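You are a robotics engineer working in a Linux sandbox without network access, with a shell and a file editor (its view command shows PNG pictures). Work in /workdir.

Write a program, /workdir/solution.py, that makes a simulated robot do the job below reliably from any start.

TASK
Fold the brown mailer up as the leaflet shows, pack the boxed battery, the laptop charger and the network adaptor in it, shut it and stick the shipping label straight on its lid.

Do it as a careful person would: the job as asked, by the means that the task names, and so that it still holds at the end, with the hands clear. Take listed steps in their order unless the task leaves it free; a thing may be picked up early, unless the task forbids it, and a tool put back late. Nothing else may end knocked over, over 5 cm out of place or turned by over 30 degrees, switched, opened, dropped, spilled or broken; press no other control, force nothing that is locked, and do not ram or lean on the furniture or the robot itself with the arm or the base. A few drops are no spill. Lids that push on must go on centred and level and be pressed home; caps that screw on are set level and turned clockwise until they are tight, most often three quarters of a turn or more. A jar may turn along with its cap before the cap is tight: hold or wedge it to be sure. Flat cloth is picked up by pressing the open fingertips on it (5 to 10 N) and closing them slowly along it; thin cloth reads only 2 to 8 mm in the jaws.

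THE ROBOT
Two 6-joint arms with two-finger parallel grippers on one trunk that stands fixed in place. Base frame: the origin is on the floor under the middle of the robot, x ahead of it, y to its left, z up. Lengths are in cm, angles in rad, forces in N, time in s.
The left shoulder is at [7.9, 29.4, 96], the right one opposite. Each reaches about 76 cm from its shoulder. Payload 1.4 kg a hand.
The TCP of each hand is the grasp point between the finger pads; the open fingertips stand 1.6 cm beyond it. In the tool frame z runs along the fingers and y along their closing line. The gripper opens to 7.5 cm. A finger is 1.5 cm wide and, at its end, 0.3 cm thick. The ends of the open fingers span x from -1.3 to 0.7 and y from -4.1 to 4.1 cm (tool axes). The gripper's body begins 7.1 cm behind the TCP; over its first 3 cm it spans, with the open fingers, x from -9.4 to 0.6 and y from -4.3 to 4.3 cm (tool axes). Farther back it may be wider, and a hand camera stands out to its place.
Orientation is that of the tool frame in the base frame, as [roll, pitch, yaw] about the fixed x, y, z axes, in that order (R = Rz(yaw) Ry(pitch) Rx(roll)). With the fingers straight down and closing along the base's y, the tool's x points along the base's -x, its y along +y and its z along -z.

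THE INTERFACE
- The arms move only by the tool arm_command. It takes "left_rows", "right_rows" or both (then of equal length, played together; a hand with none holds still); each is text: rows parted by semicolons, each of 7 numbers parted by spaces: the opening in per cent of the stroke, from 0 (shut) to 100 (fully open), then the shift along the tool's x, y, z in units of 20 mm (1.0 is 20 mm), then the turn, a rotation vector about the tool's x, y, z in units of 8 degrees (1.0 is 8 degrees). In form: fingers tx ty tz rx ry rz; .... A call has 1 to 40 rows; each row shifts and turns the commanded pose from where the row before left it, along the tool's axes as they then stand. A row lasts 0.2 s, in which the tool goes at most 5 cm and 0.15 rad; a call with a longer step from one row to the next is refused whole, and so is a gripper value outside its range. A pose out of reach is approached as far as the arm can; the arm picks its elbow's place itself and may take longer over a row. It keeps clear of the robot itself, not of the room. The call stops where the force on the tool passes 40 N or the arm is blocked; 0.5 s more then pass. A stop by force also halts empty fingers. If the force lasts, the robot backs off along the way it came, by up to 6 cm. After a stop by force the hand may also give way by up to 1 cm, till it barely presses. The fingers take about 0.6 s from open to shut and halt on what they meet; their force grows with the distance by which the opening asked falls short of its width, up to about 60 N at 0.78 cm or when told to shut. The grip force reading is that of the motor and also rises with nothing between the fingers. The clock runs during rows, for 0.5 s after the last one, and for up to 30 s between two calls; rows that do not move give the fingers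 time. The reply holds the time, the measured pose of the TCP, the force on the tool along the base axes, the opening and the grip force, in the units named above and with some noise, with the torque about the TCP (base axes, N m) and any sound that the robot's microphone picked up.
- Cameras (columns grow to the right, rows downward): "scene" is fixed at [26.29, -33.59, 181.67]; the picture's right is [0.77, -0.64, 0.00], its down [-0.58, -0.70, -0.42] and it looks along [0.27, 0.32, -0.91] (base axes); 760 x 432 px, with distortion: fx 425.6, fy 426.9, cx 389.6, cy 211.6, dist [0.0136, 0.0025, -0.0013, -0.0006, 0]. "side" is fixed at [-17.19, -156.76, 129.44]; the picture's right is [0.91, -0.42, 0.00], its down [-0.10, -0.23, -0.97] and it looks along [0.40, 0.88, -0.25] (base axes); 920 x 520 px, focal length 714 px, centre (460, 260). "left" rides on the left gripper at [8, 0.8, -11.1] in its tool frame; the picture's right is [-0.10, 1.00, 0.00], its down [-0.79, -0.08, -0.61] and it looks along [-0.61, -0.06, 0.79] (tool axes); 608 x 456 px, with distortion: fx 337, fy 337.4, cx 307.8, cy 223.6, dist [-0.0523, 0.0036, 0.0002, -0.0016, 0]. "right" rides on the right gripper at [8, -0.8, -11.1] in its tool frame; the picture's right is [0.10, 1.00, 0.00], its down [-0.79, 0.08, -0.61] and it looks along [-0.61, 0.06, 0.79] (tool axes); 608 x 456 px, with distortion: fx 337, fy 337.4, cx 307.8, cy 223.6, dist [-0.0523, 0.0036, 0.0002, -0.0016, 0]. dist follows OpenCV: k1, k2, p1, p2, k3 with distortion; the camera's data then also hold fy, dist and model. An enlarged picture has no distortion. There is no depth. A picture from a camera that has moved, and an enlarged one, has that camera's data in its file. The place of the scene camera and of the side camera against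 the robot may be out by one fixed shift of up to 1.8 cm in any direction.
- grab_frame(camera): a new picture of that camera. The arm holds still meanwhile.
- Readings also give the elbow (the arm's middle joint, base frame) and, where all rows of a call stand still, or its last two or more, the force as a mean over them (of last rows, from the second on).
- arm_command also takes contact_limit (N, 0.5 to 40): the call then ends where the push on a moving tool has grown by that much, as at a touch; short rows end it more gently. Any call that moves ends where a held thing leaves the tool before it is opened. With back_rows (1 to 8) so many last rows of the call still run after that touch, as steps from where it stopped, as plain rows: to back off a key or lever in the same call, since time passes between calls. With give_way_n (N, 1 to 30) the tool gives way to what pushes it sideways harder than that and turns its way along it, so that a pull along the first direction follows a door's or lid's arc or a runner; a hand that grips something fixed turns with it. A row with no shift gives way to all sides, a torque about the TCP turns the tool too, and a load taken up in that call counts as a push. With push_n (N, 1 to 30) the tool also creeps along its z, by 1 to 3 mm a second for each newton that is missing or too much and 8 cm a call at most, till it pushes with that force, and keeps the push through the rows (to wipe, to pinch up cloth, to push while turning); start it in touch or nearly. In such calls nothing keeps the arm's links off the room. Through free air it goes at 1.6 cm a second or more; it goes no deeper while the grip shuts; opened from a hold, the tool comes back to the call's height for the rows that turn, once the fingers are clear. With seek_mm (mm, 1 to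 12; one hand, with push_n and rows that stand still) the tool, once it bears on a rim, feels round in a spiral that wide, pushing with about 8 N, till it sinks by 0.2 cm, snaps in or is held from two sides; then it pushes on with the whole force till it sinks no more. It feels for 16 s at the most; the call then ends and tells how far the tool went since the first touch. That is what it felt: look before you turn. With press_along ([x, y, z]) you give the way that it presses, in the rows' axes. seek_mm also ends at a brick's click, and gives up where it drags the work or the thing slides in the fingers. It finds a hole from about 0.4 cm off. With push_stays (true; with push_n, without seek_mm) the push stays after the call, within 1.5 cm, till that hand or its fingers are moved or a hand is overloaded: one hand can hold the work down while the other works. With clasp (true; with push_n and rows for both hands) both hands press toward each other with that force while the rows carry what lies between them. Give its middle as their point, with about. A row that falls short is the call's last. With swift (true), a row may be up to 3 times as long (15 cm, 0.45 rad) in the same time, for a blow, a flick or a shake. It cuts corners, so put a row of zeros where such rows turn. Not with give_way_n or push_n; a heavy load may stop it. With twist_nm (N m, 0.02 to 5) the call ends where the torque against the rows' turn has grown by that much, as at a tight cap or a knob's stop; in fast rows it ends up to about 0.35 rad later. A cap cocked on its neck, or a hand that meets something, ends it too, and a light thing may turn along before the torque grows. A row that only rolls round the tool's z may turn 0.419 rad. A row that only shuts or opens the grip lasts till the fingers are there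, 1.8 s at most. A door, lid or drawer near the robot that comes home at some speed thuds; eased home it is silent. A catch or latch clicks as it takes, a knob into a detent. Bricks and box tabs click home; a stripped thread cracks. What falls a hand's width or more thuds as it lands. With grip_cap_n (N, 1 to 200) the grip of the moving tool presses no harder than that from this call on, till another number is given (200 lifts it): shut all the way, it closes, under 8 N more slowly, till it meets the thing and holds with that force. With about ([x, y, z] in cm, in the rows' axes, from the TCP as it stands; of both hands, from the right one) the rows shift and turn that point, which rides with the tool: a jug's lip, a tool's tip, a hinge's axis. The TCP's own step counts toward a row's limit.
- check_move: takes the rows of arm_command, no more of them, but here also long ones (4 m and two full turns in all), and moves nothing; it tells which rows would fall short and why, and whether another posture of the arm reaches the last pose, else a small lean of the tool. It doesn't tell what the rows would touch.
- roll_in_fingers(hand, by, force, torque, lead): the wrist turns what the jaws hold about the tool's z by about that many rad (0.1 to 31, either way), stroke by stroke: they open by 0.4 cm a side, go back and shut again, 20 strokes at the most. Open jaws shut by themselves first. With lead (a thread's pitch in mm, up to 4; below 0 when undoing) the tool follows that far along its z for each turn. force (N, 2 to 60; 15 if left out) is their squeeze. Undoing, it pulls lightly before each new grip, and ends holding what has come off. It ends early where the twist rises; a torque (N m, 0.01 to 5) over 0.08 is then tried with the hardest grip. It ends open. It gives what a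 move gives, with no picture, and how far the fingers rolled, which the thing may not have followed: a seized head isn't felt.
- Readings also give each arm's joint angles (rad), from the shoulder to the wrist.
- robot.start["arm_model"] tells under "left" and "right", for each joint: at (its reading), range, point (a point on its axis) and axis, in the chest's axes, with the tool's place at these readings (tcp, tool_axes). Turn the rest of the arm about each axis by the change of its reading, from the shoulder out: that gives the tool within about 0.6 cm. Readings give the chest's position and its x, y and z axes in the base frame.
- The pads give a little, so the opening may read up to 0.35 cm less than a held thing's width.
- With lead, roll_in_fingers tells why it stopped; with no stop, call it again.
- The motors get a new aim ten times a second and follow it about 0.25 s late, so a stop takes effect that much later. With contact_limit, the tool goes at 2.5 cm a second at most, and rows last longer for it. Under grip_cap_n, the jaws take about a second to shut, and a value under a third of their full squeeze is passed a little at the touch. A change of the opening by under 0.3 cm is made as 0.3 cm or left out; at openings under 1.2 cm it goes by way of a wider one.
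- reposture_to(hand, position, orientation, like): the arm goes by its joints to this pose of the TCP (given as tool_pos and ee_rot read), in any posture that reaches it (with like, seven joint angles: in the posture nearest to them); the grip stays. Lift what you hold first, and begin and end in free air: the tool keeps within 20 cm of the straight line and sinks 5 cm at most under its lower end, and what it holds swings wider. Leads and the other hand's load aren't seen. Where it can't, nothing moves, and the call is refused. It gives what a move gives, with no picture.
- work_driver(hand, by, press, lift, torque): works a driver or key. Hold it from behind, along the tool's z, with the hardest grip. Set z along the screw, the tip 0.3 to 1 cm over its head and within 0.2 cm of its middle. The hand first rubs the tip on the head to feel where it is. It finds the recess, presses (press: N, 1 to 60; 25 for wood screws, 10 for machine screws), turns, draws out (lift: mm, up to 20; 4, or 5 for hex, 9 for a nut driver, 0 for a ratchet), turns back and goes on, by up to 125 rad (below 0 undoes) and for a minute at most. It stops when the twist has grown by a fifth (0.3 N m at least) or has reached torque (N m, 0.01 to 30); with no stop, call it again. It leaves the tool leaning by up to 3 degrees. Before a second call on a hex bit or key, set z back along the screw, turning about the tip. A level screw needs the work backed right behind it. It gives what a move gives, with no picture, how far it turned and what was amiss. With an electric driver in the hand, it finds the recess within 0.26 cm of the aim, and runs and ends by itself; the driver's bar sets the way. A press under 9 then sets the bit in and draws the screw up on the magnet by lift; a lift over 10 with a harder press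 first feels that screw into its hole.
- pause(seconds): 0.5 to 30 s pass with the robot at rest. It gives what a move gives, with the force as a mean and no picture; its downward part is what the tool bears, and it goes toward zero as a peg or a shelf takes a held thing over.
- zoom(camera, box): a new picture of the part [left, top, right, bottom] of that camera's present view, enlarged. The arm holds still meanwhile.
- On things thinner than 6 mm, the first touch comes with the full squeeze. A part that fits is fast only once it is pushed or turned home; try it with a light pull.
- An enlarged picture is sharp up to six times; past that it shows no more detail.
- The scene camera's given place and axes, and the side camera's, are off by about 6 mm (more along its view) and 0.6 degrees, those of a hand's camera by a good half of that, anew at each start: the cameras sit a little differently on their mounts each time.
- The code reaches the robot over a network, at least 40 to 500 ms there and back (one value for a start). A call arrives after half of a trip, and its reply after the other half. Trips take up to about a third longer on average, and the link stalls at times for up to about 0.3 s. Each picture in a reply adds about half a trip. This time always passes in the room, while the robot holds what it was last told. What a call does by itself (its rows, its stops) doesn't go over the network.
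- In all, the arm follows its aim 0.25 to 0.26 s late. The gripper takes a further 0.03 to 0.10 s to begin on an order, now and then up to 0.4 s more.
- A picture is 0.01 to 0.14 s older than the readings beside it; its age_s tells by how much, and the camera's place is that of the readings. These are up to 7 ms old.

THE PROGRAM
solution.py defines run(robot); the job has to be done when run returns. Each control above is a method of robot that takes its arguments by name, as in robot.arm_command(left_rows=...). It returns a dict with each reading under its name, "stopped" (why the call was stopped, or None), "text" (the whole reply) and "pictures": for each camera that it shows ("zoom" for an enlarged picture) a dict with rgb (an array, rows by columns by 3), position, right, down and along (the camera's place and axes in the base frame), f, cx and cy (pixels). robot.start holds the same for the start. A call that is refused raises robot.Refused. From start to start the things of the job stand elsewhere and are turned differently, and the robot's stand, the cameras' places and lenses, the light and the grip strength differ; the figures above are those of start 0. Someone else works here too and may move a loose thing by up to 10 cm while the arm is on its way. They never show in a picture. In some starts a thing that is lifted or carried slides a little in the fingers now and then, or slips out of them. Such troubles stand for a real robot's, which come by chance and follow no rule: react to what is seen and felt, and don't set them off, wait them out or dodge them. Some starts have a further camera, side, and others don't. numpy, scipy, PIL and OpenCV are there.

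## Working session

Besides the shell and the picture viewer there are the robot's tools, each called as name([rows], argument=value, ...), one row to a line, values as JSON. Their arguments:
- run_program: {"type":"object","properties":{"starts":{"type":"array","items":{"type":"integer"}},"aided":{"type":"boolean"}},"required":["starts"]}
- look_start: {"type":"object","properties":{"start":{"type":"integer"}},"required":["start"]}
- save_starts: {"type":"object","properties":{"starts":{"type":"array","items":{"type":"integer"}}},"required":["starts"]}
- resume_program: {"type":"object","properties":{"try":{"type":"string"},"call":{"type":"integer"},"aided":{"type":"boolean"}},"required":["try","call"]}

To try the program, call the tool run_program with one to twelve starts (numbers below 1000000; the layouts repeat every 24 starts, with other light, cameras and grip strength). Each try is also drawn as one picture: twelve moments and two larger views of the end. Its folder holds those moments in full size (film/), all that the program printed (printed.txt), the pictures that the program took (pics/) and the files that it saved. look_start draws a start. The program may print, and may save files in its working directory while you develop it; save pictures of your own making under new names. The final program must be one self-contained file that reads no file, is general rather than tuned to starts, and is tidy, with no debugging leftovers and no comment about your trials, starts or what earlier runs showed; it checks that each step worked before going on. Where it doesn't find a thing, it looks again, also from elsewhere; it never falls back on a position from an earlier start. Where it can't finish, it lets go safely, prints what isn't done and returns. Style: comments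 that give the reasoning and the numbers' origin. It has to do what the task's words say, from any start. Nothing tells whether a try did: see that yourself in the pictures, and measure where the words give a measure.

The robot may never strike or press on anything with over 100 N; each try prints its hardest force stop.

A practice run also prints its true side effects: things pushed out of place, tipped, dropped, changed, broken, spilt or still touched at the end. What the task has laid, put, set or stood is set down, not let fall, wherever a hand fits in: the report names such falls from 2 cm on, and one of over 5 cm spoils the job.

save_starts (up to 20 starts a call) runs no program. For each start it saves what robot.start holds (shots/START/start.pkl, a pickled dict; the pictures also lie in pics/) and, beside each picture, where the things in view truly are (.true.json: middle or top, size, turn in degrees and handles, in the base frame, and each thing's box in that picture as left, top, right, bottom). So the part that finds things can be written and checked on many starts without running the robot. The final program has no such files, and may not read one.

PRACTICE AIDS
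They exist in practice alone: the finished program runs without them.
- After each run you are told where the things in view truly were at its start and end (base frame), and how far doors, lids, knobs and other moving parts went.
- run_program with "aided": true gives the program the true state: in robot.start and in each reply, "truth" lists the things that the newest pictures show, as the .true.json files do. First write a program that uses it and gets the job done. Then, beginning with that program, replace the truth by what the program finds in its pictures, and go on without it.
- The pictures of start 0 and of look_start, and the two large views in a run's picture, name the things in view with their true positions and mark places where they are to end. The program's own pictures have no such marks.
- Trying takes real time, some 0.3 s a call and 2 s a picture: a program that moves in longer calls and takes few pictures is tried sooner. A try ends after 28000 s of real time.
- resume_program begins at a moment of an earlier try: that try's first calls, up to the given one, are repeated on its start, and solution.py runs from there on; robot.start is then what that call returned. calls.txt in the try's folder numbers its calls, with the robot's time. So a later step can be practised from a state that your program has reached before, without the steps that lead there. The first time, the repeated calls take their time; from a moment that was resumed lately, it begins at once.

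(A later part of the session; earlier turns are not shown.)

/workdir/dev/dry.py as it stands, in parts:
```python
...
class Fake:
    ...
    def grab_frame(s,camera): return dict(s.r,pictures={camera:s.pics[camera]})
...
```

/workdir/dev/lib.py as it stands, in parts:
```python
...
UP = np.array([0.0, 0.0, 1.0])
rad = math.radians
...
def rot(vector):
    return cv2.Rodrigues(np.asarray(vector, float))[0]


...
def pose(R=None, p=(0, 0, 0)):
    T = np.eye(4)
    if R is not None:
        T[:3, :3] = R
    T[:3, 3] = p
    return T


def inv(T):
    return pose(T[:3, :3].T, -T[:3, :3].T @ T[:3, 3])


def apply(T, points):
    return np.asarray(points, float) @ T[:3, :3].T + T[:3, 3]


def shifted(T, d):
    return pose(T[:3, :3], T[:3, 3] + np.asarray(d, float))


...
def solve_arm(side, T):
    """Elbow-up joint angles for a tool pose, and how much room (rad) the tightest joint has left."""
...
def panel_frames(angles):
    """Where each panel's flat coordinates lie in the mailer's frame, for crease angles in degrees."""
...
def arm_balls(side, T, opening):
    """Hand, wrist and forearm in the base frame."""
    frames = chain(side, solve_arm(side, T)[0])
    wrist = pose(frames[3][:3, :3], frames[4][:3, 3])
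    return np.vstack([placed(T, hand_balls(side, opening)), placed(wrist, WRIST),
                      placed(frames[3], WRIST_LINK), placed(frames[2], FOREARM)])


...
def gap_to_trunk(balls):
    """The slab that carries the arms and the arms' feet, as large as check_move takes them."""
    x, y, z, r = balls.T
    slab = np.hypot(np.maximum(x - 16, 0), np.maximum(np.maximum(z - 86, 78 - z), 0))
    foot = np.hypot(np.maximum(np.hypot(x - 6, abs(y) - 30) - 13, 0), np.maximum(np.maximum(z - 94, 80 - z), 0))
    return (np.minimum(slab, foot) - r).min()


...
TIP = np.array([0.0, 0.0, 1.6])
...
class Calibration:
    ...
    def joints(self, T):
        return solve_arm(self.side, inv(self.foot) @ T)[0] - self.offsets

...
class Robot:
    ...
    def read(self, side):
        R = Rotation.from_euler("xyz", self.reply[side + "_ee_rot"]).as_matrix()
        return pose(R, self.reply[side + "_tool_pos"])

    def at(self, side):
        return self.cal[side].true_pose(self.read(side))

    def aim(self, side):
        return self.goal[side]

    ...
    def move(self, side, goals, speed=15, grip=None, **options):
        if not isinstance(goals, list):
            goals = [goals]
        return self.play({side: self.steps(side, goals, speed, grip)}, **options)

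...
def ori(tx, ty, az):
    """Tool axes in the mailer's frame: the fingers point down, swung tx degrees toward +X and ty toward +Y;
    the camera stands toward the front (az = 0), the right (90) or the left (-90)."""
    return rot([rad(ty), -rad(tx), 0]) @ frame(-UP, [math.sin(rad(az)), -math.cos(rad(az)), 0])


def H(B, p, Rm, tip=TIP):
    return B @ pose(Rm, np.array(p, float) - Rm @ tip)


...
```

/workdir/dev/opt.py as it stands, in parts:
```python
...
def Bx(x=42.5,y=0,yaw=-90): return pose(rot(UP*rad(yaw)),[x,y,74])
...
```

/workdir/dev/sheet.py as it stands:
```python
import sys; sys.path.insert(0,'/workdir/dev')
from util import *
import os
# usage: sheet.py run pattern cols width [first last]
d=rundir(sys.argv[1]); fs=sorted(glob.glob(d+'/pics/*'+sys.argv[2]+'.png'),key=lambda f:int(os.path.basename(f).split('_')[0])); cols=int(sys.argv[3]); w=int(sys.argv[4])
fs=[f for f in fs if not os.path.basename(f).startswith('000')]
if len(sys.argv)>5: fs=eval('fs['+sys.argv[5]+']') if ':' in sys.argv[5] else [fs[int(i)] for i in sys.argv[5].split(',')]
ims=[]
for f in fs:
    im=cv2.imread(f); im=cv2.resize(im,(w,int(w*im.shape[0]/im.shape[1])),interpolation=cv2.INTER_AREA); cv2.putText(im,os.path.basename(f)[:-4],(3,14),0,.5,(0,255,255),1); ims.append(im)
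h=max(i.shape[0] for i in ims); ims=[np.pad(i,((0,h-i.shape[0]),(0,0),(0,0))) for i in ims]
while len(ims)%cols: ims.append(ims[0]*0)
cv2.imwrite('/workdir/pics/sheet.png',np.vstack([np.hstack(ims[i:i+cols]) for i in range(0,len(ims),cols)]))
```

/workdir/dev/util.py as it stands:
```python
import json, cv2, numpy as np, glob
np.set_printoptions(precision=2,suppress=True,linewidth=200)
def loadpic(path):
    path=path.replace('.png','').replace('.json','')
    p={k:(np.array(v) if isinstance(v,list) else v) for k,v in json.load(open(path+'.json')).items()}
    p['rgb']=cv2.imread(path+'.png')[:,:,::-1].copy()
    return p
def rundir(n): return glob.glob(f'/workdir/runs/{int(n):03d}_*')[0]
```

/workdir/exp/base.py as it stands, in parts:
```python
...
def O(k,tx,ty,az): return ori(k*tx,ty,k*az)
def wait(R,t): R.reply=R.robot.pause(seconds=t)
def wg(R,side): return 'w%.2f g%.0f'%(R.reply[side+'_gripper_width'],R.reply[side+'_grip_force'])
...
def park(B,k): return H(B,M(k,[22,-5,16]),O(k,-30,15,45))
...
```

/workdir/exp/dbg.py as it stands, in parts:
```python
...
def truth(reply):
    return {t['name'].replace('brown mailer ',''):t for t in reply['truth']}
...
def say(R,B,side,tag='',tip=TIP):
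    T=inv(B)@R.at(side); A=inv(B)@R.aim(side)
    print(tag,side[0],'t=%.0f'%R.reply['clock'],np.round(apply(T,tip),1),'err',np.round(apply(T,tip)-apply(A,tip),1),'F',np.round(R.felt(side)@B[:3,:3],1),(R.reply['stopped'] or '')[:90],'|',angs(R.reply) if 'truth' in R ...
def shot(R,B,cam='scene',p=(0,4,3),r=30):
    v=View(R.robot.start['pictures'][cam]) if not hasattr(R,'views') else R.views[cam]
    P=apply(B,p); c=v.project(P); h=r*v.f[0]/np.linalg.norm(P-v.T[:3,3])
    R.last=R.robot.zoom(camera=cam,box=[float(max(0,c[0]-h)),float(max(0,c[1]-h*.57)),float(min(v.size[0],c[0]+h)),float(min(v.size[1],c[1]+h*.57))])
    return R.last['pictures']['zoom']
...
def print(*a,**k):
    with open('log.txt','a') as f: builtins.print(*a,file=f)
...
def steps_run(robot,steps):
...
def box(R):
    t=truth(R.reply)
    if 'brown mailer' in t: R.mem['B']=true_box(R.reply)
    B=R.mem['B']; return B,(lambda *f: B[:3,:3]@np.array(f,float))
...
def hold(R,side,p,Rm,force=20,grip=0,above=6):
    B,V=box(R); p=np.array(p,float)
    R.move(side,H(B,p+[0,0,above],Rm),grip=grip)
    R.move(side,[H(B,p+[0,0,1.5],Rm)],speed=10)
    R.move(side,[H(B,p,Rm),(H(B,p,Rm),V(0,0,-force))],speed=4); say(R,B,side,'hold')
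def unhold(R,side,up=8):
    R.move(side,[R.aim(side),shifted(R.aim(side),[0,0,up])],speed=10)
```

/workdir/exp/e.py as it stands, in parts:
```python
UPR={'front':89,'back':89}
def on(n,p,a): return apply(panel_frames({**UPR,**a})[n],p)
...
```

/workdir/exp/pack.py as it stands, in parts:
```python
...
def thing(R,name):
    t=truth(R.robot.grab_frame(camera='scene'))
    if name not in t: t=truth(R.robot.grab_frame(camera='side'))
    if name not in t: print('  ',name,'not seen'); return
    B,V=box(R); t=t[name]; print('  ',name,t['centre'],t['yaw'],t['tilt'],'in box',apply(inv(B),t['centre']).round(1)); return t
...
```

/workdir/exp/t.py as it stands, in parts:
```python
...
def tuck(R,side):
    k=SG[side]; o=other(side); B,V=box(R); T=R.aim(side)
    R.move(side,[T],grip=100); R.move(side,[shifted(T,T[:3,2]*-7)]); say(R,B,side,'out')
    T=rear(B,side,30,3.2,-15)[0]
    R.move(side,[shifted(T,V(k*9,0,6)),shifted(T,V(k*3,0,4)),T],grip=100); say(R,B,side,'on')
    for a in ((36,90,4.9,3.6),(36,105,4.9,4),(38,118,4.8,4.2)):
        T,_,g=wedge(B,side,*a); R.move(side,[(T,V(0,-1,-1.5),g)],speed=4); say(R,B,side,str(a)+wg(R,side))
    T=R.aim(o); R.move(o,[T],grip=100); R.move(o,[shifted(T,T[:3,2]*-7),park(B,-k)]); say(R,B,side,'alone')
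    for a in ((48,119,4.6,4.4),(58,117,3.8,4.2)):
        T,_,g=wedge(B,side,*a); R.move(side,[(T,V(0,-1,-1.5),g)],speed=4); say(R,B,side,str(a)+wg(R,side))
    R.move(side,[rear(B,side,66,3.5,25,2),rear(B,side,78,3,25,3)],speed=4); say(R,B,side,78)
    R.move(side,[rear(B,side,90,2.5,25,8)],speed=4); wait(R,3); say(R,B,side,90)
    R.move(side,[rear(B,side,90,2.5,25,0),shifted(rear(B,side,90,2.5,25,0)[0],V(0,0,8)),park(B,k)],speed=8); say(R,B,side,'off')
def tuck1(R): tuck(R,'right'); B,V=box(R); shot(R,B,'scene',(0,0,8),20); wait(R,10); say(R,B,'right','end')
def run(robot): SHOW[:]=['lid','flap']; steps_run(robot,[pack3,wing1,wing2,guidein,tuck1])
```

resume_program(try="063_start4", call=218, aided=true)

```text
start 4: the program ran to its end; ended at 668 s after 68 calls; force stops 0; side effects: none; picture: runs/065_start4/film.png
truly, at the start (base frame, cm): brown mailer middle [45.3, 2.2, 74.1], turned -81.0 degrees; boxed battery middle [56.8, 41.1, 74.8], turned -91.0 degrees; brown mailer inside top [45.7, 2.2, 74.3], turned -81.0 degrees; laptop charger middle [33.1, 35.3, 75.1], turned 85.0 degrees; network adaptor middle [58.2, -16.3, 74.8], turned 33.0 degrees; shipping label middle [58.4, -30.0, 81.5], turned -102.0 degrees; brown mailer left front ear middle [35.1, 12.9, 74.1], turned to -0.0 degrees (shut 90.0, open 0.0); brown mailer left inner wall middle [42.0, 23.8, 74.1], turned to 0.0 degrees (shut 90.0, open 0.0); brown mailer left wall top middle [42.6, 19.9, 74.1], turned to 0.0 degrees (shut 90.0, open 0.0); brown mailer left outer wall middle [43.2, 16.0, 74.1], turned to -0.0 degrees (shut 90.0, open 0.0); brown mailer left back ear middle [51.7, 15.4, 74.1], turned to 0.0 degrees (shut 90.0, open 0.0); brown mailer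 front wall middle [36.8, 0.9, 74.1], turned to -0.0 degrees (shut 90.0, open 0.0); brown mailer left lid wing middle [60.1, 16.4, 74.1], turned to 0.0 degrees (shut 90.0, open 0.0); brown mailer back wall middle [53.7, 3.4, 74.1], turned to -0.0 degrees (shut 90.0, open 0.0); brown mailer right inner wall middle [48.5, -19.5, 74.1], turned to 0.0 degrees (shut 90.0, open 0.0); brown mailer right front ear middle [38.8, -11.1, 74.1], turned to -0.0 degrees (shut 90.0, open 0.0)
truly, at the end (base frame, cm): brown mailer middle [41.4, 1.1, 74.1], turned -95.0 degrees; boxed battery middle [41.6, 0.7, 75.1], turned 85.0 degrees; laptop charger middle [41.7, 3.5, 77.1], turned -97.0 degrees; network adaptor middle [41.5, -4.1, 76.8], turned -4.0 degrees; shipping label middle [58.4, -30.0, 81.5], turned -102.0 degrees; brown mailer left lid wing middle [42.2, 10.4, 83.7], turned to 88.2 degrees (shut 90.0, open 0.0); brown mailer right lid wing middle [40.5, -8.1, 83.7], turned to 88.2 degrees (shut 90.0, open 0.0); brown mailer left wall top middle [42.3, 11.1, 81.5], turned to 87.2 degrees (shut 90.0, open 0.0); brown mailer right wall top middle [40.5, -8.9, 81.4], turned to 93.8 degrees (shut 90.0, open 0.0); brown mailer left front ear middle [39.7, 11.3, 77.6], turned to 89.4 degrees (shut 90.0, open 0.0); brown mailer right front ear middle [37.8, -8.6, 77.6], turned to 89.4 degrees (shut 90.0, open 0.0); brown mailer left outer wall middle [42.4, 11.4, 77.8], turned to 89.6 degrees (shut 90.0, open 0.0); brown mailer right outer wall middle [40.5, -9.2, 77.8], turned to 89.6 degrees (shut 90.0, open 0.0); brown mailer left inner wall middle [42.3, 10.7, 77.9], turned to 92.2 degrees (shut 90.0, open 0.0); brown mailer right inner wall middle [40.6, -8.5, 77.8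], turned to 85.6 degrees (shut 90.0, open 0.0); brown mailer right back ear middle [43.2, -9.1, 77.6], turned to 89.4 degrees (shut 90.0, open 0.0)
truly, parts that move: brown mailer left front ear turns from 90 (shut) to 0 (open) degrees: -0 at the start, -0 to 89.4 on the way, 89.4 at the end; brown mailer left inner wall turns from 90 (shut) to 0 (open) degrees: 0 at the start, 0 to 92.2 on the way, 92.2 at the end; brown mailer left wall top turns from 90 (shut) to 0 (open) degrees: 0 at the start, 0 to 87.3 on the way, 87.2 at the end; brown mailer left outer wall turns from 90 (shut) to 0 (open) degrees: -0 at the start, -0 to 89.6 on the way, 89.6 at the end; brown mailer left back ear turns from 90 (shut) to 0 (open) degrees: 0 at the start, 0 to 89.4 on the way, 89.4 at the end; brown mailer front wall turns from 90 (shut) to 0 (open) degrees: -0 at the start, -0 to 90.5 on the way, 90.5 at the end; brown mailer left lid wing turns from 90 (shut) to 0 (open) degrees: 0 at the start, -1.5 to 124.2 on the way, 88.2 at the end; brown mailer back wall turns from 90 (shut) to 0 (open) degrees: -0 at the start, -0 to 91.1 on the way, 91.1 at the end
```

```bash
cd /workdir; dev/log 200
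```

```text
== wing1
lid w0.24 g52 l t=513 [-7.8 6.4 11.5] err [-0. -0.2 -0.2] F [0.3 0.5 0.3] | 42.0 1.0 74.1 -92.0 0 | l=-19
lean l t=516 [-8. 2.8 11.] err [-0.2 0. -0.4] F [1.3 0.8 -7.1] | 41.9 1.0 74.1 -93.0 0 | l=27
lean l t=517 [-8.1 3.4 11.2] err [-0.3 -0.1 -0.5] F [1.3 0.7 -7.2] | 41.9 1.0 74.1 -93.0 0 | l=18
 lead 0:0:1 15:0:2 30:0:3 45:0:4 60:2:2 75:1:4 90:0:4 105:0:4 120:0:5 135:0:5 [-1.5 1.8 -0.3]
135 r t=540 [4.4 -0.7 12.] err [0.4 0.3 0.3] F [-1.8 3.4 -4.1] | 41.9 1.1 74.1 -94.0 0 | l=20 tf=135
off r t=546 [21.9 -5.2 15.9] err [-0.1 -0.2 -0.1] F [0.4 -0.2 0.9] | 41.9 1.1 74.1 -94.0 0 | l=19 tf=78
lean l t=548 [-7.9 4.7 11.5] err [-0.1 -0.2 -0.5] F [0.3 0.4 -7.] | 41.9 1.1 74.1 -94.0 0 | tf=78
125 r t=562 [6.8 0.7 11.8] err [-0. -0. -0.2] F [-1.9 1.5 0.9] | 41.9 1.1 74.2 -94.0 0 | rlw=121 tf~78
off r t=569 [21.9 -4.8 15.9] err [-0.1 0.2 -0.1] F [0.7 -0.4 1.3] | 41.9 1.1 74.1 -94.0 0 | rlw=67 tf=78
== wing2
pinch w0.24 g52 r t=575 [6.4 -5.3 4.2] err [0.4 -0.2 -0.2] F [-0.3 0. -14.9] | 41.8 1.1 74.1 -94.0 0 | rlw~67 tf~78
let go l t=578 [-7.9 4.9 11.8] err [-0. -0. -0.2] F [0.8 1.5 0.2] | 41.8 1.1 74.2 -94.0 0 | rlw~67 tf~78
125 l t=600 [-7. 1. 11.8] err [-0.1 0.3 -0.1] F [2.7 1.6 0.8] | 41.8 1.1 74.2 -94.0 0 | llw=124 rlw~67 tf~78
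off l t=606 [-22. -4.9 15.9] err [-0. 0.1 -0.1] F [-0.1 -0.2 0.6] | 41.8 1.1 74.2 -94.0 0 | llw~69 l=3 rlw=67 tf=78
== guidein
near l t=617 [-10.1 3.1 14.1] err [-0.1 -0. -0.5] F [-0.1 0.4 0.9] | 41.8 1.1 74.1 -94.0 0 | llw=69 rlw=67 tf=70
98 l t=620 [-7.2 2.5 13.8] err [0.5 -0.3 -0.4] F [0.1 0.9 1.2] | 41.8 1.1 74.1 -94.0 0 | llw=105 l=2 rlw=102 tf=70
12 l t=621 [-7.3 1.5 13.4] err [0.5 -0.1 -0.3] F [-0.4 -0.2 1.2] | 41.8 1.1 74.1 -94.0 0 | llw=106 l=11 rlw=102 tf=70
12 r t=621 [7.5 1.4 13.5] err [-0.3 -0.2 -0.2] F [-0.4 0.3 0.6] | 41.8 1.1 74.1 -94.0 0 | llw=106 l=11 rlw=102 tf=70
24 l t=623 [-7.3 0.4 12.7] err [0.5 -0. -0.1] F [-0.1 -0.4 0.9] | 41.8 1.1 74.2 -94.0 1 | llw=106 l=21 rlw=101 tf=70
24 r t=623 [7.6 0.3 12.7] err [-0.2 -0.1 -0.2] F [-0.7 -0.2 0.4] | 41.8 1.1 74.2 -94.0 1 | llw=106 l=21 rlw=101 tf=70
36 l t=624 [-7.3 -0.6 11.9] err [0.4 -0.1 0.2] F [0.3 -0.5 -0.1] | 41.8 1.1 74.3 -94.0 2 | llw=106 l=31 rlw=101 tf~70
36 r t=624 [7.5 -0.8 11.8] err [-0.2 -0.2 0.] F [-0.9 -0.3 -0.1] | 41.8 1.1 74.3 -94.0 2 | llw=106 l=31 rlw=101 tf~70
== tuck1
out r t=626 [13.5 -2.4 14.9] err [-0.1 -0.1 -0.4] F [1.2 0.3 1.5] | 41.8 1.1 74.3 -94.0 2 | llw=106 l=31 rlw=88 tf=70
on r t=631 [-0. -1.4 14.2] err [-0. 0. 0.2] F [-0.6 0.2 -0.5] | 41.7 1.1 74.3 -94.0 2 | llw=106 l=31 rlw=88 tf=70
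(36, 90, 4.9, 3.6)w6.42 g0 r t=633 [-0. -1.4 12.3] err [-0. -0.1 -0.2] F [0.2 -0.6 -1.] | 41.7 1.1 74.1 -94.0 0 | llw=106 l=33 rlw=88 tf=97
(36, 105, 4.9, 4)w5.64 g1 r t=634 [-0. -1.1 11.9] err [-0. -0.3 0.1] F [-0.9 -0. -2.5] | 41.7 1.1 74.1 -94.0 0 | llw=106 l=33 rlw=88 tf=108
(38, 118, 4.8, 4.2)w5.10 g10 r t=635 [-0. -1.1 11.4] err [-0. -0.6 0.2] F [-1.8 1. -3.8] | 41.7 1.1 74.1 -94.0 0 | llw=106 l=37 rlw=88 tf=114
alone r t=641 [-0. -1.1 11.4] err [-0. -0.7 0.1] F [-1.6 1. -3.6] | 41.7 1.1 74.1 -94.0 0 | llw=106 l=37 rlw=88 tf=114
(48, 119, 4.6, 4.4)w5.01 g11 r t=642 [0. -1.6 10.6] err [0. -0.7 0.3] F [-3.4 2.2 -5.6] | 41.7 1.1 74.1 -94.0 0 | llw=106 l=45 rlw=88 tf=114
 (left the tool) stopped in row 2 (right hand): the held 
(58, 117, 3.8, 4.2)w4.56 g1 r t=645 [-0.2 -1.7 10.1] err [-0.2 -0.3 0.4] F [-2. 1. -4.4] | 41.8 1.2 74.1 -94.0 0 | llw=89 l=51 rlw=89 tf=119
78 r t=647 [-0.3 -2.8 8.9] err [-0.3 1.8 1.4] F [0.8 -3.8 -2.8] | 41.6 1.2 74.2 -95.0 1 | llw=88 l=49 rlw=88 tf=102
90 r t=652 [-0.1 -3.3 8.] err [-0.1 2.1 1.8] F [-2.7 -1.5 -11.1] | 41.5 1.1 74.1 -95.0 0 | llw=89 l=56 rlw=89 tf=102
off r t=657 [22.1 -5.1 15.8] err [0.1 -0.1 -0.2] F [-0.1 -0.4 1.2] | 41.4 1.1 74.1 -95.0 0 | llw=88 l~56 rlw=88 tf~102
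end r t=668 [22.1 -4.3 15.8] err [0.1 -0.1 -0.2] F [-0.1 -0.4 1.2] | 41.4 1.1 74.1 -95.0 0 | llw=88 l~56 rlw=88 tf~102
```

```bash
cd /workdir; python3 - <<'E'
s=open('exp/t.py').read()
a=s.index("    for a in ((48,119"); b=s.index("def tuck1")
s=s[:a]+"""    def two(l,p,f):
        F=panel_frames({**UPR,'lid':l})['lid']; q=apply(F,(0,21.68-4.2,-.2)); p=on('flap',(0,21.68+p[1],-.2),{'lid':l,'flap':p[0]}) if p[0]>0 else np.array([0,*p]); d=q-p
        return H(B,(p+q)/2,rot([np.arctan2(d[2],d[1]),0,0])@O(k,-45,0,90)),B[:3,:3]@F[:3,2]*f,np.linalg.norm(d)/.075
    for a in ((48,(118,4.6),3),(58,(116,3.8),4),(66,(111,3.0),5),(76,(-5.1,8.6),6),(84,(-5.4,8.8),7),(90,(-5.5,9),9)):
        R.move(side,[two(*a)],speed=4); say(R,B,side,str(a)+wg(R,side))
    wait(R,3); say(R,B,side,90); T=R.aim(side)
    R.move(side,[T,shifted(T,V(0,0,8)),park(B,k)],speed=8); say(R,B,side,'off')
"""+s[b:]
open('exp/t.py','w').write(s)
E
EXTRA=exp/t.py POSE="42 1 -94" dev/b 65:guidein
```

```text
resume 065_start4 call 269
```

resume_program(try="065_start4", call=269, aided=true)

```text
start 4: the program ran to its end; ended at 669 s after 19 calls; force stops 0; side effects: none; picture: runs/066_start4/film.png
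truly, at the start (base frame, cm): brown mailer middle [45.3, 2.2, 74.1], turned -81.0 degrees; boxed battery middle [56.8, 41.1, 74.8], turned -91.0 degrees; brown mailer inside top [45.7, 2.2, 74.3], turned -81.0 degrees; laptop charger middle [33.1, 35.3, 75.1], turned 85.0 degrees; network adaptor middle [58.2, -16.3, 74.8], turned 33.0 degrees; shipping label middle [58.4, -30.0, 81.5], turned -102.0 degrees; brown mailer left front ear middle [35.1, 12.9, 74.1], turned to -0.0 degrees (shut 90.0, open 0.0); brown mailer left inner wall middle [42.0, 23.8, 74.1], turned to 0.0 degrees (shut 90.0, open 0.0); brown mailer left wall top middle [42.6, 19.9, 74.1], turned to 0.0 degrees (shut 90.0, open 0.0); brown mailer left outer wall middle [43.2, 16.0, 74.1], turned to -0.0 degrees (shut 90.0, open 0.0); brown mailer left back ear middle [51.7, 15.4, 74.1], turned to 0.0 degrees (shut 90.0, open 0.0); brown mailer front wall middle [36.8, 0.9, 74.1], turned to -0.0 degrees (shut 90.0, open 0.0); brown mailer left lid wing middle [60.1, 16.4, 74.1], turned to 0.0 degrees (shut 90.0, open 0.0); brown mailer back wall middle [53.7, 3.4, 74.1], turned to -0.0 degrees (shut 90.0, open 0.0); brown mailer right inner wall middle [48.5, -19.5, 74.1], turned to 0.0 degrees (shut 90.0, open 0.0); brown mailer right front ear middle [38.8, -11.1, 74.1], turned to -0.0 degrees (shut 90.0, open 0.0)
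truly, at the end (base frame, cm): brown mailer middle [41.7, 1.1, 74.1], turned -95.0 degrees; boxed battery middle [41.9, 0.7, 75.1], turned 86.0 degrees; laptop charger middle [42.3, 3.5, 77.1], turned -96.0 degrees; network adaptor middle [42.1, -4.1, 76.8], turned -4.0 degrees; shipping label middle [58.4, -30.0, 81.5], turned -102.0 degrees; brown mailer left wall top middle [42.5, 11.1, 81.5], turned to 87.2 degrees (shut 90.0, open 0.0); brown mailer right wall top middle [40.9, -8.9, 81.4], turned to 93.8 degrees (shut 90.0, open 0.0); brown mailer left front ear middle [39.7, 11.3, 77.7], turned to 89.4 degrees (shut 90.0, open 0.0); brown mailer right front ear middle [38.1, -8.7, 77.7], turned to 89.4 degrees (shut 90.0, open 0.0); brown mailer left outer wall middle [42.5, 11.4, 77.8], turned to 89.6 degrees (shut 90.0, open 0.0); brown mailer right outer wall middle [40.8, -9.2, 77.8], turned to 89.6 degrees (shut 90.0, open 0.0); brown mailer left lid wing middle [42.7, 10.3, 78.6], turned to 89.2 degrees (shut 90.0, open 0.0); brown mailer left inner wall middle [42.4, 10.7, 77.9], turned to 92.2 degrees (shut 90.0, open 0.0); brown mailer right lid wing middle [41.2, -8.1, 78.6], turned to 89.2 degrees (shut 90.0, open 0.0); brown mailer right inner wall middle [40.9, -8.5, 77.8], turned to 85.6 degrees (shut 90.0, open 0.0); brown mailer right back ear middle [43.5, -9.1, 77.6], turned to 89.4 degrees (shut 90.0, open 0.0)
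truly, parts that move: brown mailer left front ear turns from 90 (shut) to 0 (open) degrees: -0 at the start, -0 to 89.4 on the way, 89.4 at the end; brown mailer left inner wall turns from 90 (shut) to 0 (open) degrees: 0 at the start, 0 to 92.2 on the way, 92.2 at the end; brown mailer left wall top turns from 90 (shut) to 0 (open) degrees: 0 at the start, 0 to 87.3 on the way, 87.2 at the end; brown mailer left outer wall turns from 90 (shut) to 0 (open) degrees: -0 at the start, -0 to 89.6 on the way, 89.6 at the end; brown mailer left back ear turns from 90 (shut) to 0 (open) degrees: 0 at the start, 0 to 89.4 on the way, 89.4 at the end; brown mailer front wall turns from 90 (shut) to 0 (open) degrees: -0 at the start, -0 to 89.5 on the way, 89.3 at the end; brown mailer left lid wing turns from 90 (shut) to 0 (open) degrees: 0 at the start, -1.5 to 124.2 on the way, 89.2 at the end; brown mailer back wall turns from 90 (shut) to 0 (open) degrees: -0 at the start, -0 to 91.1 on the way, 91.1 at the end
```

```bash
cd /workdir; dev/log 200; python3 dev/sheet.py 66 zoom 2 640
```

```text
== tuck1
out r t=626 [13.4 -2.4 15.] err [-0.1 -0.1 -0.4] F [1.7 -0. 1.5] | 41.8 1.1 74.3 -94.0 2 | llw=106 l=31 rlw=88 tf=70
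on r t=631 [0.1 -1.5 14.1] err [0.1 -0. 0.1] F [-0.8 0.3 -0.5] | 41.7 1.1 74.3 -94.0 2 | llw=106 l=31 rlw=88 tf=71
(36, 90, 4.9, 3.6)w6.39 g0 r t=633 [0. -1.4 12.3] err [0. -0. -0.2] F [0.4 -0.9 -0.9] | 41.7 1.1 74.1 -94.0 0 | llw=106 l=33 rlw=88 tf=98
(36, 105, 4.9, 4)w5.82 g0 r t=634 [0. -1.2 11.7] err [0. -0.3 -0.1] F [-0.5 -0.2 -1.7] | 41.6 1.1 74.1 -94.0 0 | llw=105 l=34 rlw=88 tf=109
(38, 118, 4.8, 4.2)w5.16 g15 r t=636 [0. -1.2 11.2] err [0. -0.8 -0.] F [-1.7 1.2 -3.4] | 41.6 1.1 74.1 -94.0 0 | llw=105 l=38 rlw=88 tf=114
alone r t=641 [0. -1.2 11.2] err [0. -0.8 -0.] F [-1.7 1.2 -3.4] | 41.6 1.1 74.1 -94.0 0 | llw=105 l=38 rlw=88 tf=114
 (left the tool) stopped in row 3 (right hand): the held 
(48, (118, 4.6), 3)w4.92 g1 r t=644 [-0.1 -2.2 10.2] err [-0.1 -1.2 -0.2] F [-2. 1. -4.8] | 41.7 1.1 74.1 -95.0 0 | llw=89 l=52 rlw=89 tf=111
(58, (116, 3.8), 4)w4.50 g2 r t=645 [-0.1 -2.4 9.7] err [-0.1 -0.9 -0.] F [-1.9 0.5 -6.1] | 41.7 1.1 74.1 -95.0 0 | llw=89 l=58 rlw=89 tf=113
(66, (111, 3.0), 5)w4.50 g3 r t=646 [-0.1 -2.8 8.9] err [-0.1 -1. -0.3] F [-0.3 -0.8 -5.1] | 41.7 1.1 74.1 -95.0 0 | llw=89 l=69 rlw=89 tf=106
(76, (-5.1, 8.6), 6)w5.13 g1 r t=647 [0.5 -3.5 7.8] err [0.5 -0.9 -1.] F [0.7 -1.4 -3.5] | 41.7 1.1 74.1 -95.0 0 | llw~89 l=87 rlw=89 tf=92
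(84, (-5.4, 8.8), 7)w5.10 g0 r t=648 [0.5 -3.4 7.8] err [0.5 -0.6 -0.7] F [0.1 -0.8 -5.4] | 41.7 1.1 74.1 -95.0 0 | llw~89 l=92 rlw=89 tf=88
(90, (-5.5, 9), 9)w5.37 g0 r t=650 [0.3 -3. 8.1] err [0.3 -0.1 -0.3] F [-0.6 -0.3 -8.5] | 41.7 1.1 74.1 -95.0 0 | llw~89 l=92 rlw=89 tf=88
90 r t=653 [0.3 -3. 8.1] err [0.3 -0.1 -0.3] F [-0.6 -0.4 -8.5] | 41.7 1.1 74.1 -95.0 0 | llw~89 l=92 rlw=89 tf=88
off r t=658 [22. -5.1 15.9] err [0. -0.1 -0.1] F [-0. 0. 0.7] | 41.7 1.1 74.1 -95.0 0 | llw=89 l~92 rlw=89 tf~88
end r t=669 [22.1 -4.7 15.9] err [0. -0.2 -0.1] F [-0. 0. 0.6] | 41.7 1.1 74.1 -95.0 0 | llw=89 l~92 rlw=89 tf~88
```

View /workdir/pics/sheet.png

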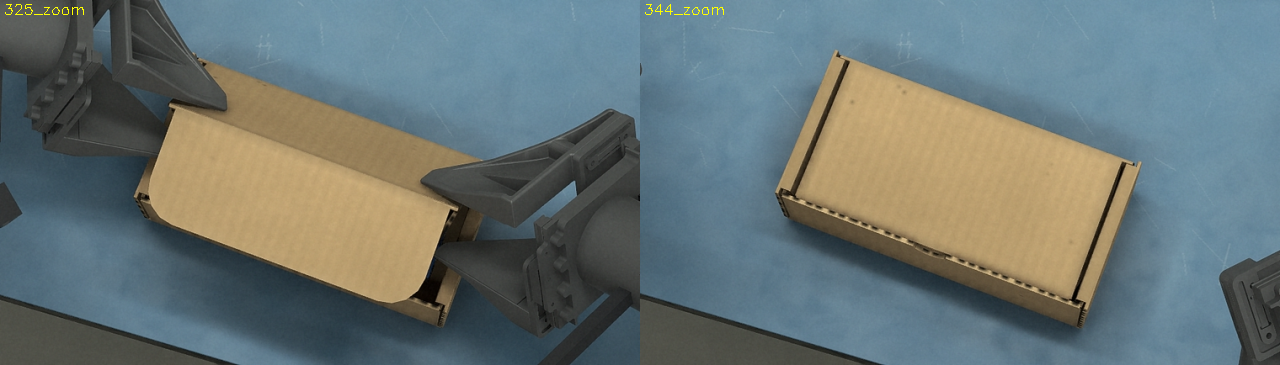

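```bash
cd /workdir; ls runs/066_start4 runs/066_start4/pics; python3 - <<'E'
import json,glob
for f in glob.glob('/workdir/runs/066_start4/pics/*.true.json')[-1:]:
    for t in json.load(open(f))['things']: print(t['name'],t.get('centre'),t.get('now'))
E
```

```text
runs/066_start4:
calls.txt
film
film.png
log.txt
pics
printed.txt
solution.py
state_tuck1.pkl

runs/066_start4/pics:
325_zoom.json
325_zoom.png
344_zoom.json
344_zoom.png
```

```bash
cd /workdir; cat > exp/l.py <<'E'
def lidnow(R):
    for c in ('scene','side','right','left'):
        t=truth(R.robot.grab_frame(camera=c))
        if 'lid' in t or 'tuck flap' in t: break
    print(c,{n:(v.get('now'),v['centre']) for n,v in t.items() if 'lid' in n or 'flap' in n})
def look(R):
    B,V=box(R); t=thing(R,'shipping label'); print(t); L=pose(rot(UP*rad(t['yaw'])),t['centre']); R.mem['L']=L
    shot(R,L,'scene',(0,0,-2),13); shot(R,L,'side',(0,0,-2),16)
    T=H(L,(0,-12,1),ori(0,55,0)); R.move('right',joints('right',R.aim('right'),T),grip=100); R.robot.grab_frame(camera='right')
    T=H(B,(2,-3,11),ori(0,10,0)); R.move('right',joints('right',R.aim('right'),T),grip=0); lidnow(R)
    hold(R,'right',(2.5,-3.7,7.6),ori(0,10,0),10,above=3); hold(R,'right',(2.5,-3.7,7.5),ori(0,10,0),22,above=.1); wait(R,4); say(R,B,'right'); unhold(R,'right',4);  wait(R,5); say(R,B,'right'); lidnow(R)
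def run(robot): SHOW[:]=['lid','flap']; steps_run(robot,[tuck1,look])
E
EXTRA="exp/t.py exp/l.py" POSE="42 1 -94" dev/b 66:tuck1
```

```text
resume 066_start4 call 288
      1   File "/workdir/solution.py", line 942, in run
      1   File "/workdir/solution.py", line 582, in steps_run
      1   File "/workdir/solution.py", line 937, in look
      1 TypeError: 'NoneType' object is not subscriptable
```

resume_program(try="066_start4", call=288, aided=true)

```text
start 4: the program ran to its end; ended at 699 s after 17 calls; force stops 0; side effects: none; picture: runs/067_start4/film.png
truly, at the start (base frame, cm): brown mailer middle [45.3, 2.2, 74.1], turned -81.0 degrees; boxed battery middle [56.8, 41.1, 74.8], turned -91.0 degrees; brown mailer inside top [45.7, 2.2, 74.3], turned -81.0 degrees; laptop charger middle [33.1, 35.3, 75.1], turned 85.0 degrees; network adaptor middle [58.2, -16.3, 74.8], turned 33.0 degrees; shipping label middle [58.4, -30.0, 81.5], turned -102.0 degrees; brown mailer left front ear middle [35.1, 12.9, 74.1], turned to -0.0 degrees (shut 90.0, open 0.0); brown mailer left inner wall middle [42.0, 23.8, 74.1], turned to 0.0 degrees (shut 90.0, open 0.0); brown mailer left wall top middle [42.6, 19.9, 74.1], turned to 0.0 degrees (shut 90.0, open 0.0); brown mailer left outer wall middle [43.2, 16.0, 74.1], turned to -0.0 degrees (shut 90.0, open 0.0); brown mailer left back ear middle [51.7, 15.4, 74.1], turned to 0.0 degrees (shut 90.0, open 0.0); brown mailer front wall middle [36.8, 0.9, 74.1], turned to -0.0 degrees (shut 90.0, open 0.0); brown mailer left lid wing middle [60.1, 16.4, 74.1], turned to 0.0 degrees (shut 90.0, open 0.0); brown mailer back wall middle [53.7, 3.4, 74.1], turned to -0.0 degrees (shut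 90.0, open 0.0); brown mailer right inner wall middle [48.5, -19.5, 74.1], turned to 0.0 degrees (shut 90.0, open 0.0); brown mailer right front ear middle [38.8, -11.1, 74.1], turned to -0.0 degrees (shut 90.0, open 0.0)
truly, at the end (base frame, cm): brown mailer middle [41.7, 1.1, 74.1], turned -95.0 degrees; boxed battery middle [41.9, 0.7, 75.1], turned 86.0 degrees; brown mailer inside top [42.1, 1.1, 74.3], turned -95.0 degrees; laptop charger middle [42.3, 3.5, 77.1], turned -96.0 degrees; network adaptor middle [42.1, -4.1, 76.8], turned -4.0 degrees; shipping label middle [58.4, -30.0, 81.5], turned -102.0 degrees; brown mailer lid middle [41.7, 1.1, 81.2], turned to 91.5 degrees (shut 90.0, open 0.0); brown mailer front wall middle [36.7, 1.5, 77.8], turned to 89.3 degrees (shut 90.0, open 0.0); brown mailer tuck flap middle [37.0, 1.5, 77.7], turned to 88.2 degrees (shut 90.0, open 0.0); brown mailer right wall top middle [40.9, -8.9, 81.4], turned to 93.8 degrees (shut 90.0, open 0.0); brown mailer right lid wing middle [41.2, -8.1, 78.6], turned to 89.2 degrees (shut 90.0, open 0.0); brown mailer right front ear middle [38.1, -8.7, 77.7], turned to 89.4 degrees (shut 90.0, open 0.0); brown mailer right inner wall middle [40.9, -8.5, 77.8], turned to 85.6 degrees (shut 90.0, open 0.0); brown mailer right outer wall middle [40.8, -9.2, 77.8], turned to 89.6 degrees (shut 90.0, open 0.0); brown mailer back wall middle [46.5, 0.7, 77.8], turned to 91.0 degrees (shut 90.0, open 0.0); brown mailer left wall top middle [42.4, 11.1, 81.5], turned to 87.2 degrees (shut 90.0, open 0.0)
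truly, parts that move: brown mailer left front ear turns from 90 (shut) to 0 (open) degrees: -0 at the start, -0 to 89.4 on the way, 89.4 at the end; brown mailer left inner wall turns from 90 (shut) to 0 (open) degrees: 0 at the start, 0 to 92.2 on the way, 92.2 at the end; brown mailer left wall top turns from 90 (shut) to 0 (open) degrees: 0 at the start, 0 to 87.2 on the way, 87.2 at the end; brown mailer left outer wall turns from 90 (shut) to 0 (open) degrees: -0 at the start, -0 to 89.6 on the way, 89.6 at the end; brown mailer left back ear turns from 90 (shut) to 0 (open) degrees: 0 at the start, 0 to 0 on the way, 0 at the end; brown mailer front wall turns from 90 (shut) to 0 (open) degrees: -0 at the start, -0 to 89.4 on the way, 89.3 at the end; brown mailer left lid wing turns from 90 (shut) to 0 (open) degrees: 0 at the start, 0 to 106.2 on the way, 89.2 at the end; brown mailer back wall turns from 90 (shut) to 0 (open) degrees: -0 at the start, -0 to 91.1 on the way, 91 at the end
```

```bash
cd /workdir; dev/log 400; ls runs/067*/pics/*.png; python3 dev/sheet.py 67 '' 2 640 1:4
```

```text
== look
 shipping label [58.4, -30.0, 81.5] -102.0 0 in box [29.5 19.3 7.5]
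{'name': 'shipping label', 'centre': [58.4, -30.0, 81.5], 'size': [7.6, 7.6, 0.0], 'yaw': -102.0, 'tilt': 0, 'foot_top_z': [81.5, 81.6]}
scene {'lid': (91.5, [41.7, 1.1, 81.2]), 'tuck flap': (88.1, [37.0, 1.5, 77.7]), 'right lid wing': (89.2, [41.2, -8.1, 78.6]), 'left lid wing': (89.2, [42.7, 10.3, 78.6])}
hold r t=680 [3. -3.9 7.] err [0.5 -0.2 -0.6] F [-0.2 -0.2 -8.1] | 41.7 1.1 74.1 -95.0 0 | llw=89 l=92 rlw=89 tf=88
hold r t=686 [3. -3.9 6.8] err [0.5 -0.2 -0.7] F [0.2 -0.3 -19.8] | 41.7 1.1 74.1 -95.0 0 | llw=89 l=92 rlw=89 tf=88
 r t=690 [3. -3.9 6.9] err [0.5 -0.2 -0.6] F [0.2 -0.3 -19.8] | 41.7 1.1 74.1 -95.0 0 | llw=89 l=92 rlw=89 tf=88
 r t=699 [2.9 -3.9 10.7] err [0.4 -0.2 -0.8] F [0.1 -0.1 2.9] | 41.7 1.1 74.1 -95.0 0 | llw=89 l=92 rlw=89 tf=88
scene {'lid': (91.5, [41.7, 1.1, 81.2]), 'tuck flap': (88.2, [37.0, 1.5, 77.7]), 'right lid wing': (89.2, [41.2, -8.1, 78.6]), 'left lid wing': (89.2, [42.7, 10.3, 78.6])}
runs/067_start4/pics/348_scene.png
runs/067_start4/pics/349_zoom.png
runs/067_start4/pics/350_zoom.png
runs/067_start4/pics/352_right.png
runs/067_start4/pics/354_scene.png
runs/067_start4/pics/364_scene.png
```

View /workdir/pics/sheet.png

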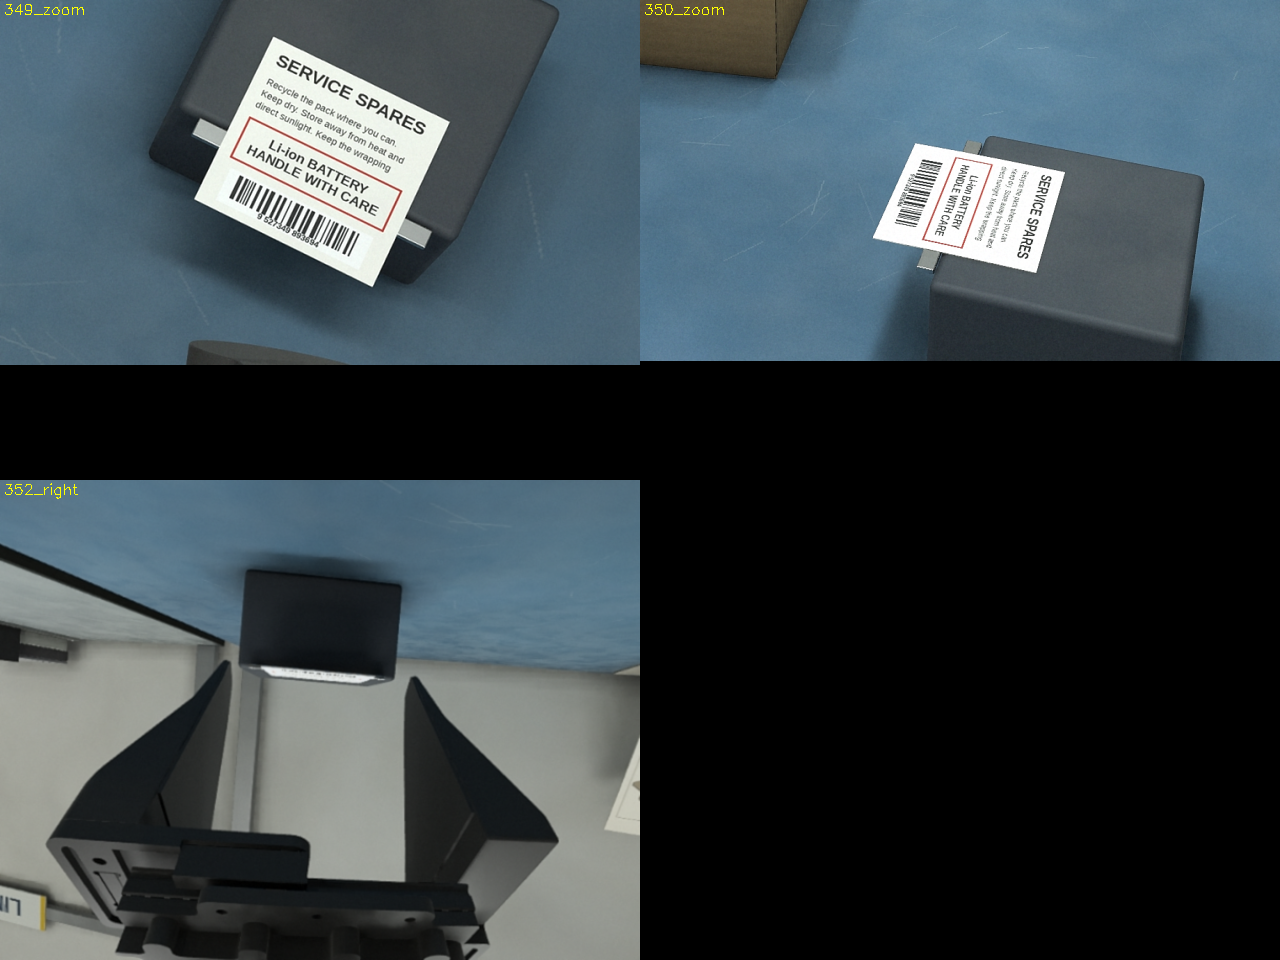

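```bash
cd /workdir; cat > /tmp/p5.py <<'E'
from opt import *
import json,glob
def things(n):
    out={}
    for f in sorted(glob.glob(f'/workdir/shots/{n}/pics/*.true.json')):
        for x in json.load(open(f))['things']: out.setdefault(x['name'],x)
    return out
def m(T,op=45):
    return min(solve_arm('right',T)[1],(gap_to_trunk(arm_balls('right',T,op))-.5)/5)
for n in range(24):
    x=things(n).get('shipping label')
    if not x: print(n,'-'); continue
    L=pose(rot(UP*rad(x['yaw'])),x['centre']); s='%2d (%.0f,%.0f,%.0f)'%(n,*x['centre'][:2],x['yaw'])
    for az in (90,-90):
        s+=' |'
        for ty in (35,45,55,65,75):
            T=H(L,(0,-2.1,0),ori(0,ty,az)); s+=' %5.2f'%min(m(T),m(shifted(T,T[:3,2]*-4)),m(shifted(T,L[:3,1]*-2+UP*5)))
    print(s)
for bx in (40,43):
  print([[round(m(H(Bx(bx),(2,-2,z),ori(0,ty,az))),2) for z in (7.8,13)] for az in (90,-90) for ty in (35,45,55,65,75)])
E
dev/py /tmp/p5.py | sed 's/np.float64//g'; ls pics | head -50
```

```text
 0 (70,-27,-128) | -0.62 -0.02  0.49  0.63  0.52 | -0.25 -0.22 -0.16 -0.06  0.12
 1 (55,-39,-70) | -0.06 -0.04  0.00  0.09  0.16 |  1.10  0.97  0.83  0.70  0.49
 2 (65,-32,-76) |  0.26  0.27  0.30  0.34  0.26 |  0.86  0.83  0.78  0.71  0.42
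 3 (47,-37,-77) |  0.09  0.10  0.12 -0.70 -0.86 |  0.80  0.63  0.49  0.39  0.10
 4 (58,-30,-102) |  0.80  0.78  0.74  0.59  0.17 |  0.34  0.35  0.37  0.39  0.01
 5 (55,-40,-96) |  0.48  0.48  0.48  0.37 -0.10 |  0.69  0.67  0.59  0.44 -0.01
 6 (64,-38,-79) |  0.21  0.23  0.26  0.31  0.25 |  0.90  0.87  0.82  0.75  0.43
 7 (68,-27,-126) | -0.06  0.54  0.77  0.64  0.54 | -0.22 -0.19 -0.13 -0.03  0.14
 8 (53,-28,-69) |  0.21  0.22  0.25  0.10 -0.24 |  0.95  0.77  0.61  0.50  0.11
 9 (54,-37,-91) |  0.44  0.45  0.45  0.32 -0.17 |  0.73  0.71  0.54  0.42 -0.05
10 (62,-24,-93) |  0.73  0.71  0.68  0.64  0.25 |  0.40  0.41  0.42  0.43  0.15
11 (43,-39,-81) |  0.09  0.09 -0.13 -0.76 -0.86 |  0.69  0.52  0.39  0.15 -0.22
12 (66,-36,-115) |  0.92  0.88  0.83  0.75  0.53 |  0.19  0.21  0.24  0.30  0.34
13 (55,-45,-94) |  0.32  0.33  0.35  0.38 -0.05 |  0.83  0.81  0.72  0.57  0.14
14 (56,-30,-108) |  0.91  0.88  0.74  0.63  0.19 |  0.23  0.24  0.27  0.31 -0.04
15 (46,-30,-97) |  0.56  0.36  0.18 -0.79 -0.86 |  0.49  0.28 -0.08 -0.86 -0.86
16 (43,-46,-65) | -0.57 -0.63 -0.67 -0.68 -0.63 |  0.91  0.78  0.60  0.42  0.24
17 (45,-29,-65) |  0.07  0.06 -0.09 -0.71 -0.86 |  0.70  0.54  0.41  0.26 -0.12
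18 (35,-38,-115) |  0.27 -0.02 -0.72 -0.86 -1.10 |  0.18 -0.44 -0.78 -2.12 -2.49
19 (60,-41,-73) |  0.00  0.03  0.07  0.15  0.26 |  1.05  1.01  0.89  0.78  0.54
20 (56,-42,-63) | -0.29 -0.28 -0.24 -0.15  0.03 |  0.90  0.87  0.71  0.56  0.43
21 (70,-31,-102) |  0.75  0.73  0.70  0.65  0.50 |  0.35  0.36  0.38  0.41  0.40
22 (48,-42,-56) | -0.59 -0.64 -0.67 -0.67 -0.59 |  0.85  0.78  0.60  0.42  0.25
23 (37,-46,-94) |  0.09  0.07 -0.46 -0.86 -0.95 |  0.57  0.41  0.21 -0.26 -0.72
[[(1.04), (1.02)], [(0.88), (0.88)], [(0.73), (0.73)], [(0.52), (0.58)], [(0.04), (0.45)], [(-0.24), (-0.24)], [(-0.23), (-0.23)], [(-0.18), (-0.18)], [(-0.08), (-0.08)], [(-0.08), (0.09)]]
[[(1.06), (1.03)], [(0.91), (0.91)], [(0.77), (0.77)], [(0.63), (0.63)], [(0.17), (0.52)], [(-0.18), (-0.18)], [(-0.16), (-0.16)], [(-0.11), (-0.11)], [(-0.01), (-0.01)], [(-0.02), (0.15)]]
cal.png
hand.png
leaf.png
rect.png
scenes0.png
scenes1.png
sheet.png
tops0.png
tops1.png
```

```bash
cd /workdir; cat > exp/l.py <<'E'
def lab(R,tag,B=None,cams=('side',),r=14):
    for c in cams:
        T=R.at('right'); shot(R,pose(p=apply(T,TIP)),c,(2,0,0),r)
    t=truth(R.last).get('shipping label')
    if t: print('  ',tag,t['centre'],t['yaw'],t['tilt'],t['size'],t['foot_top_z'],'' if B is None else apply(inv(B),t['centre']).round(1))
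def take(R):
    B,V=box(R); t=thing(R,'shipping label'); L=pose(rot(UP*rad(t['yaw'])),t['centre']); R.mem['L']=L
    T=H(L,(0,-2.1,0),ori(0,55,90)); A=shifted(T,T[:3,2]*-5)
    R.move('right',joints('right',R.aim('right'),A),grip=42); R.move('right',[T],speed=4); say(R,L,'right','at'); lab(R,'at',L)
    R.move('right',[T]*5,grip=0,grip_cap_n=200); say(R,L,'right','shut'+wg(R,'right')); lab(R,'shut',L)
    for d in ((0,-.3,1.5),(0,-.5,4),(0,-2,8)):
        R.move('right',[shifted(T,L[:3,:3]@d)],speed=4); say(R,L,'right',str(d)+wg(R,'right')); lab(R,'up',L)
    shot(R,L,'scene',(0,0,6),13)
def run(robot): SHOW[:]=['lid']; steps_run(robot,[tuck1,take])
E
EXTRA="exp/t.py exp/l.py" dev/b 66:tuck1 | head -1
```

```text
resume 066_start4 call 288
```

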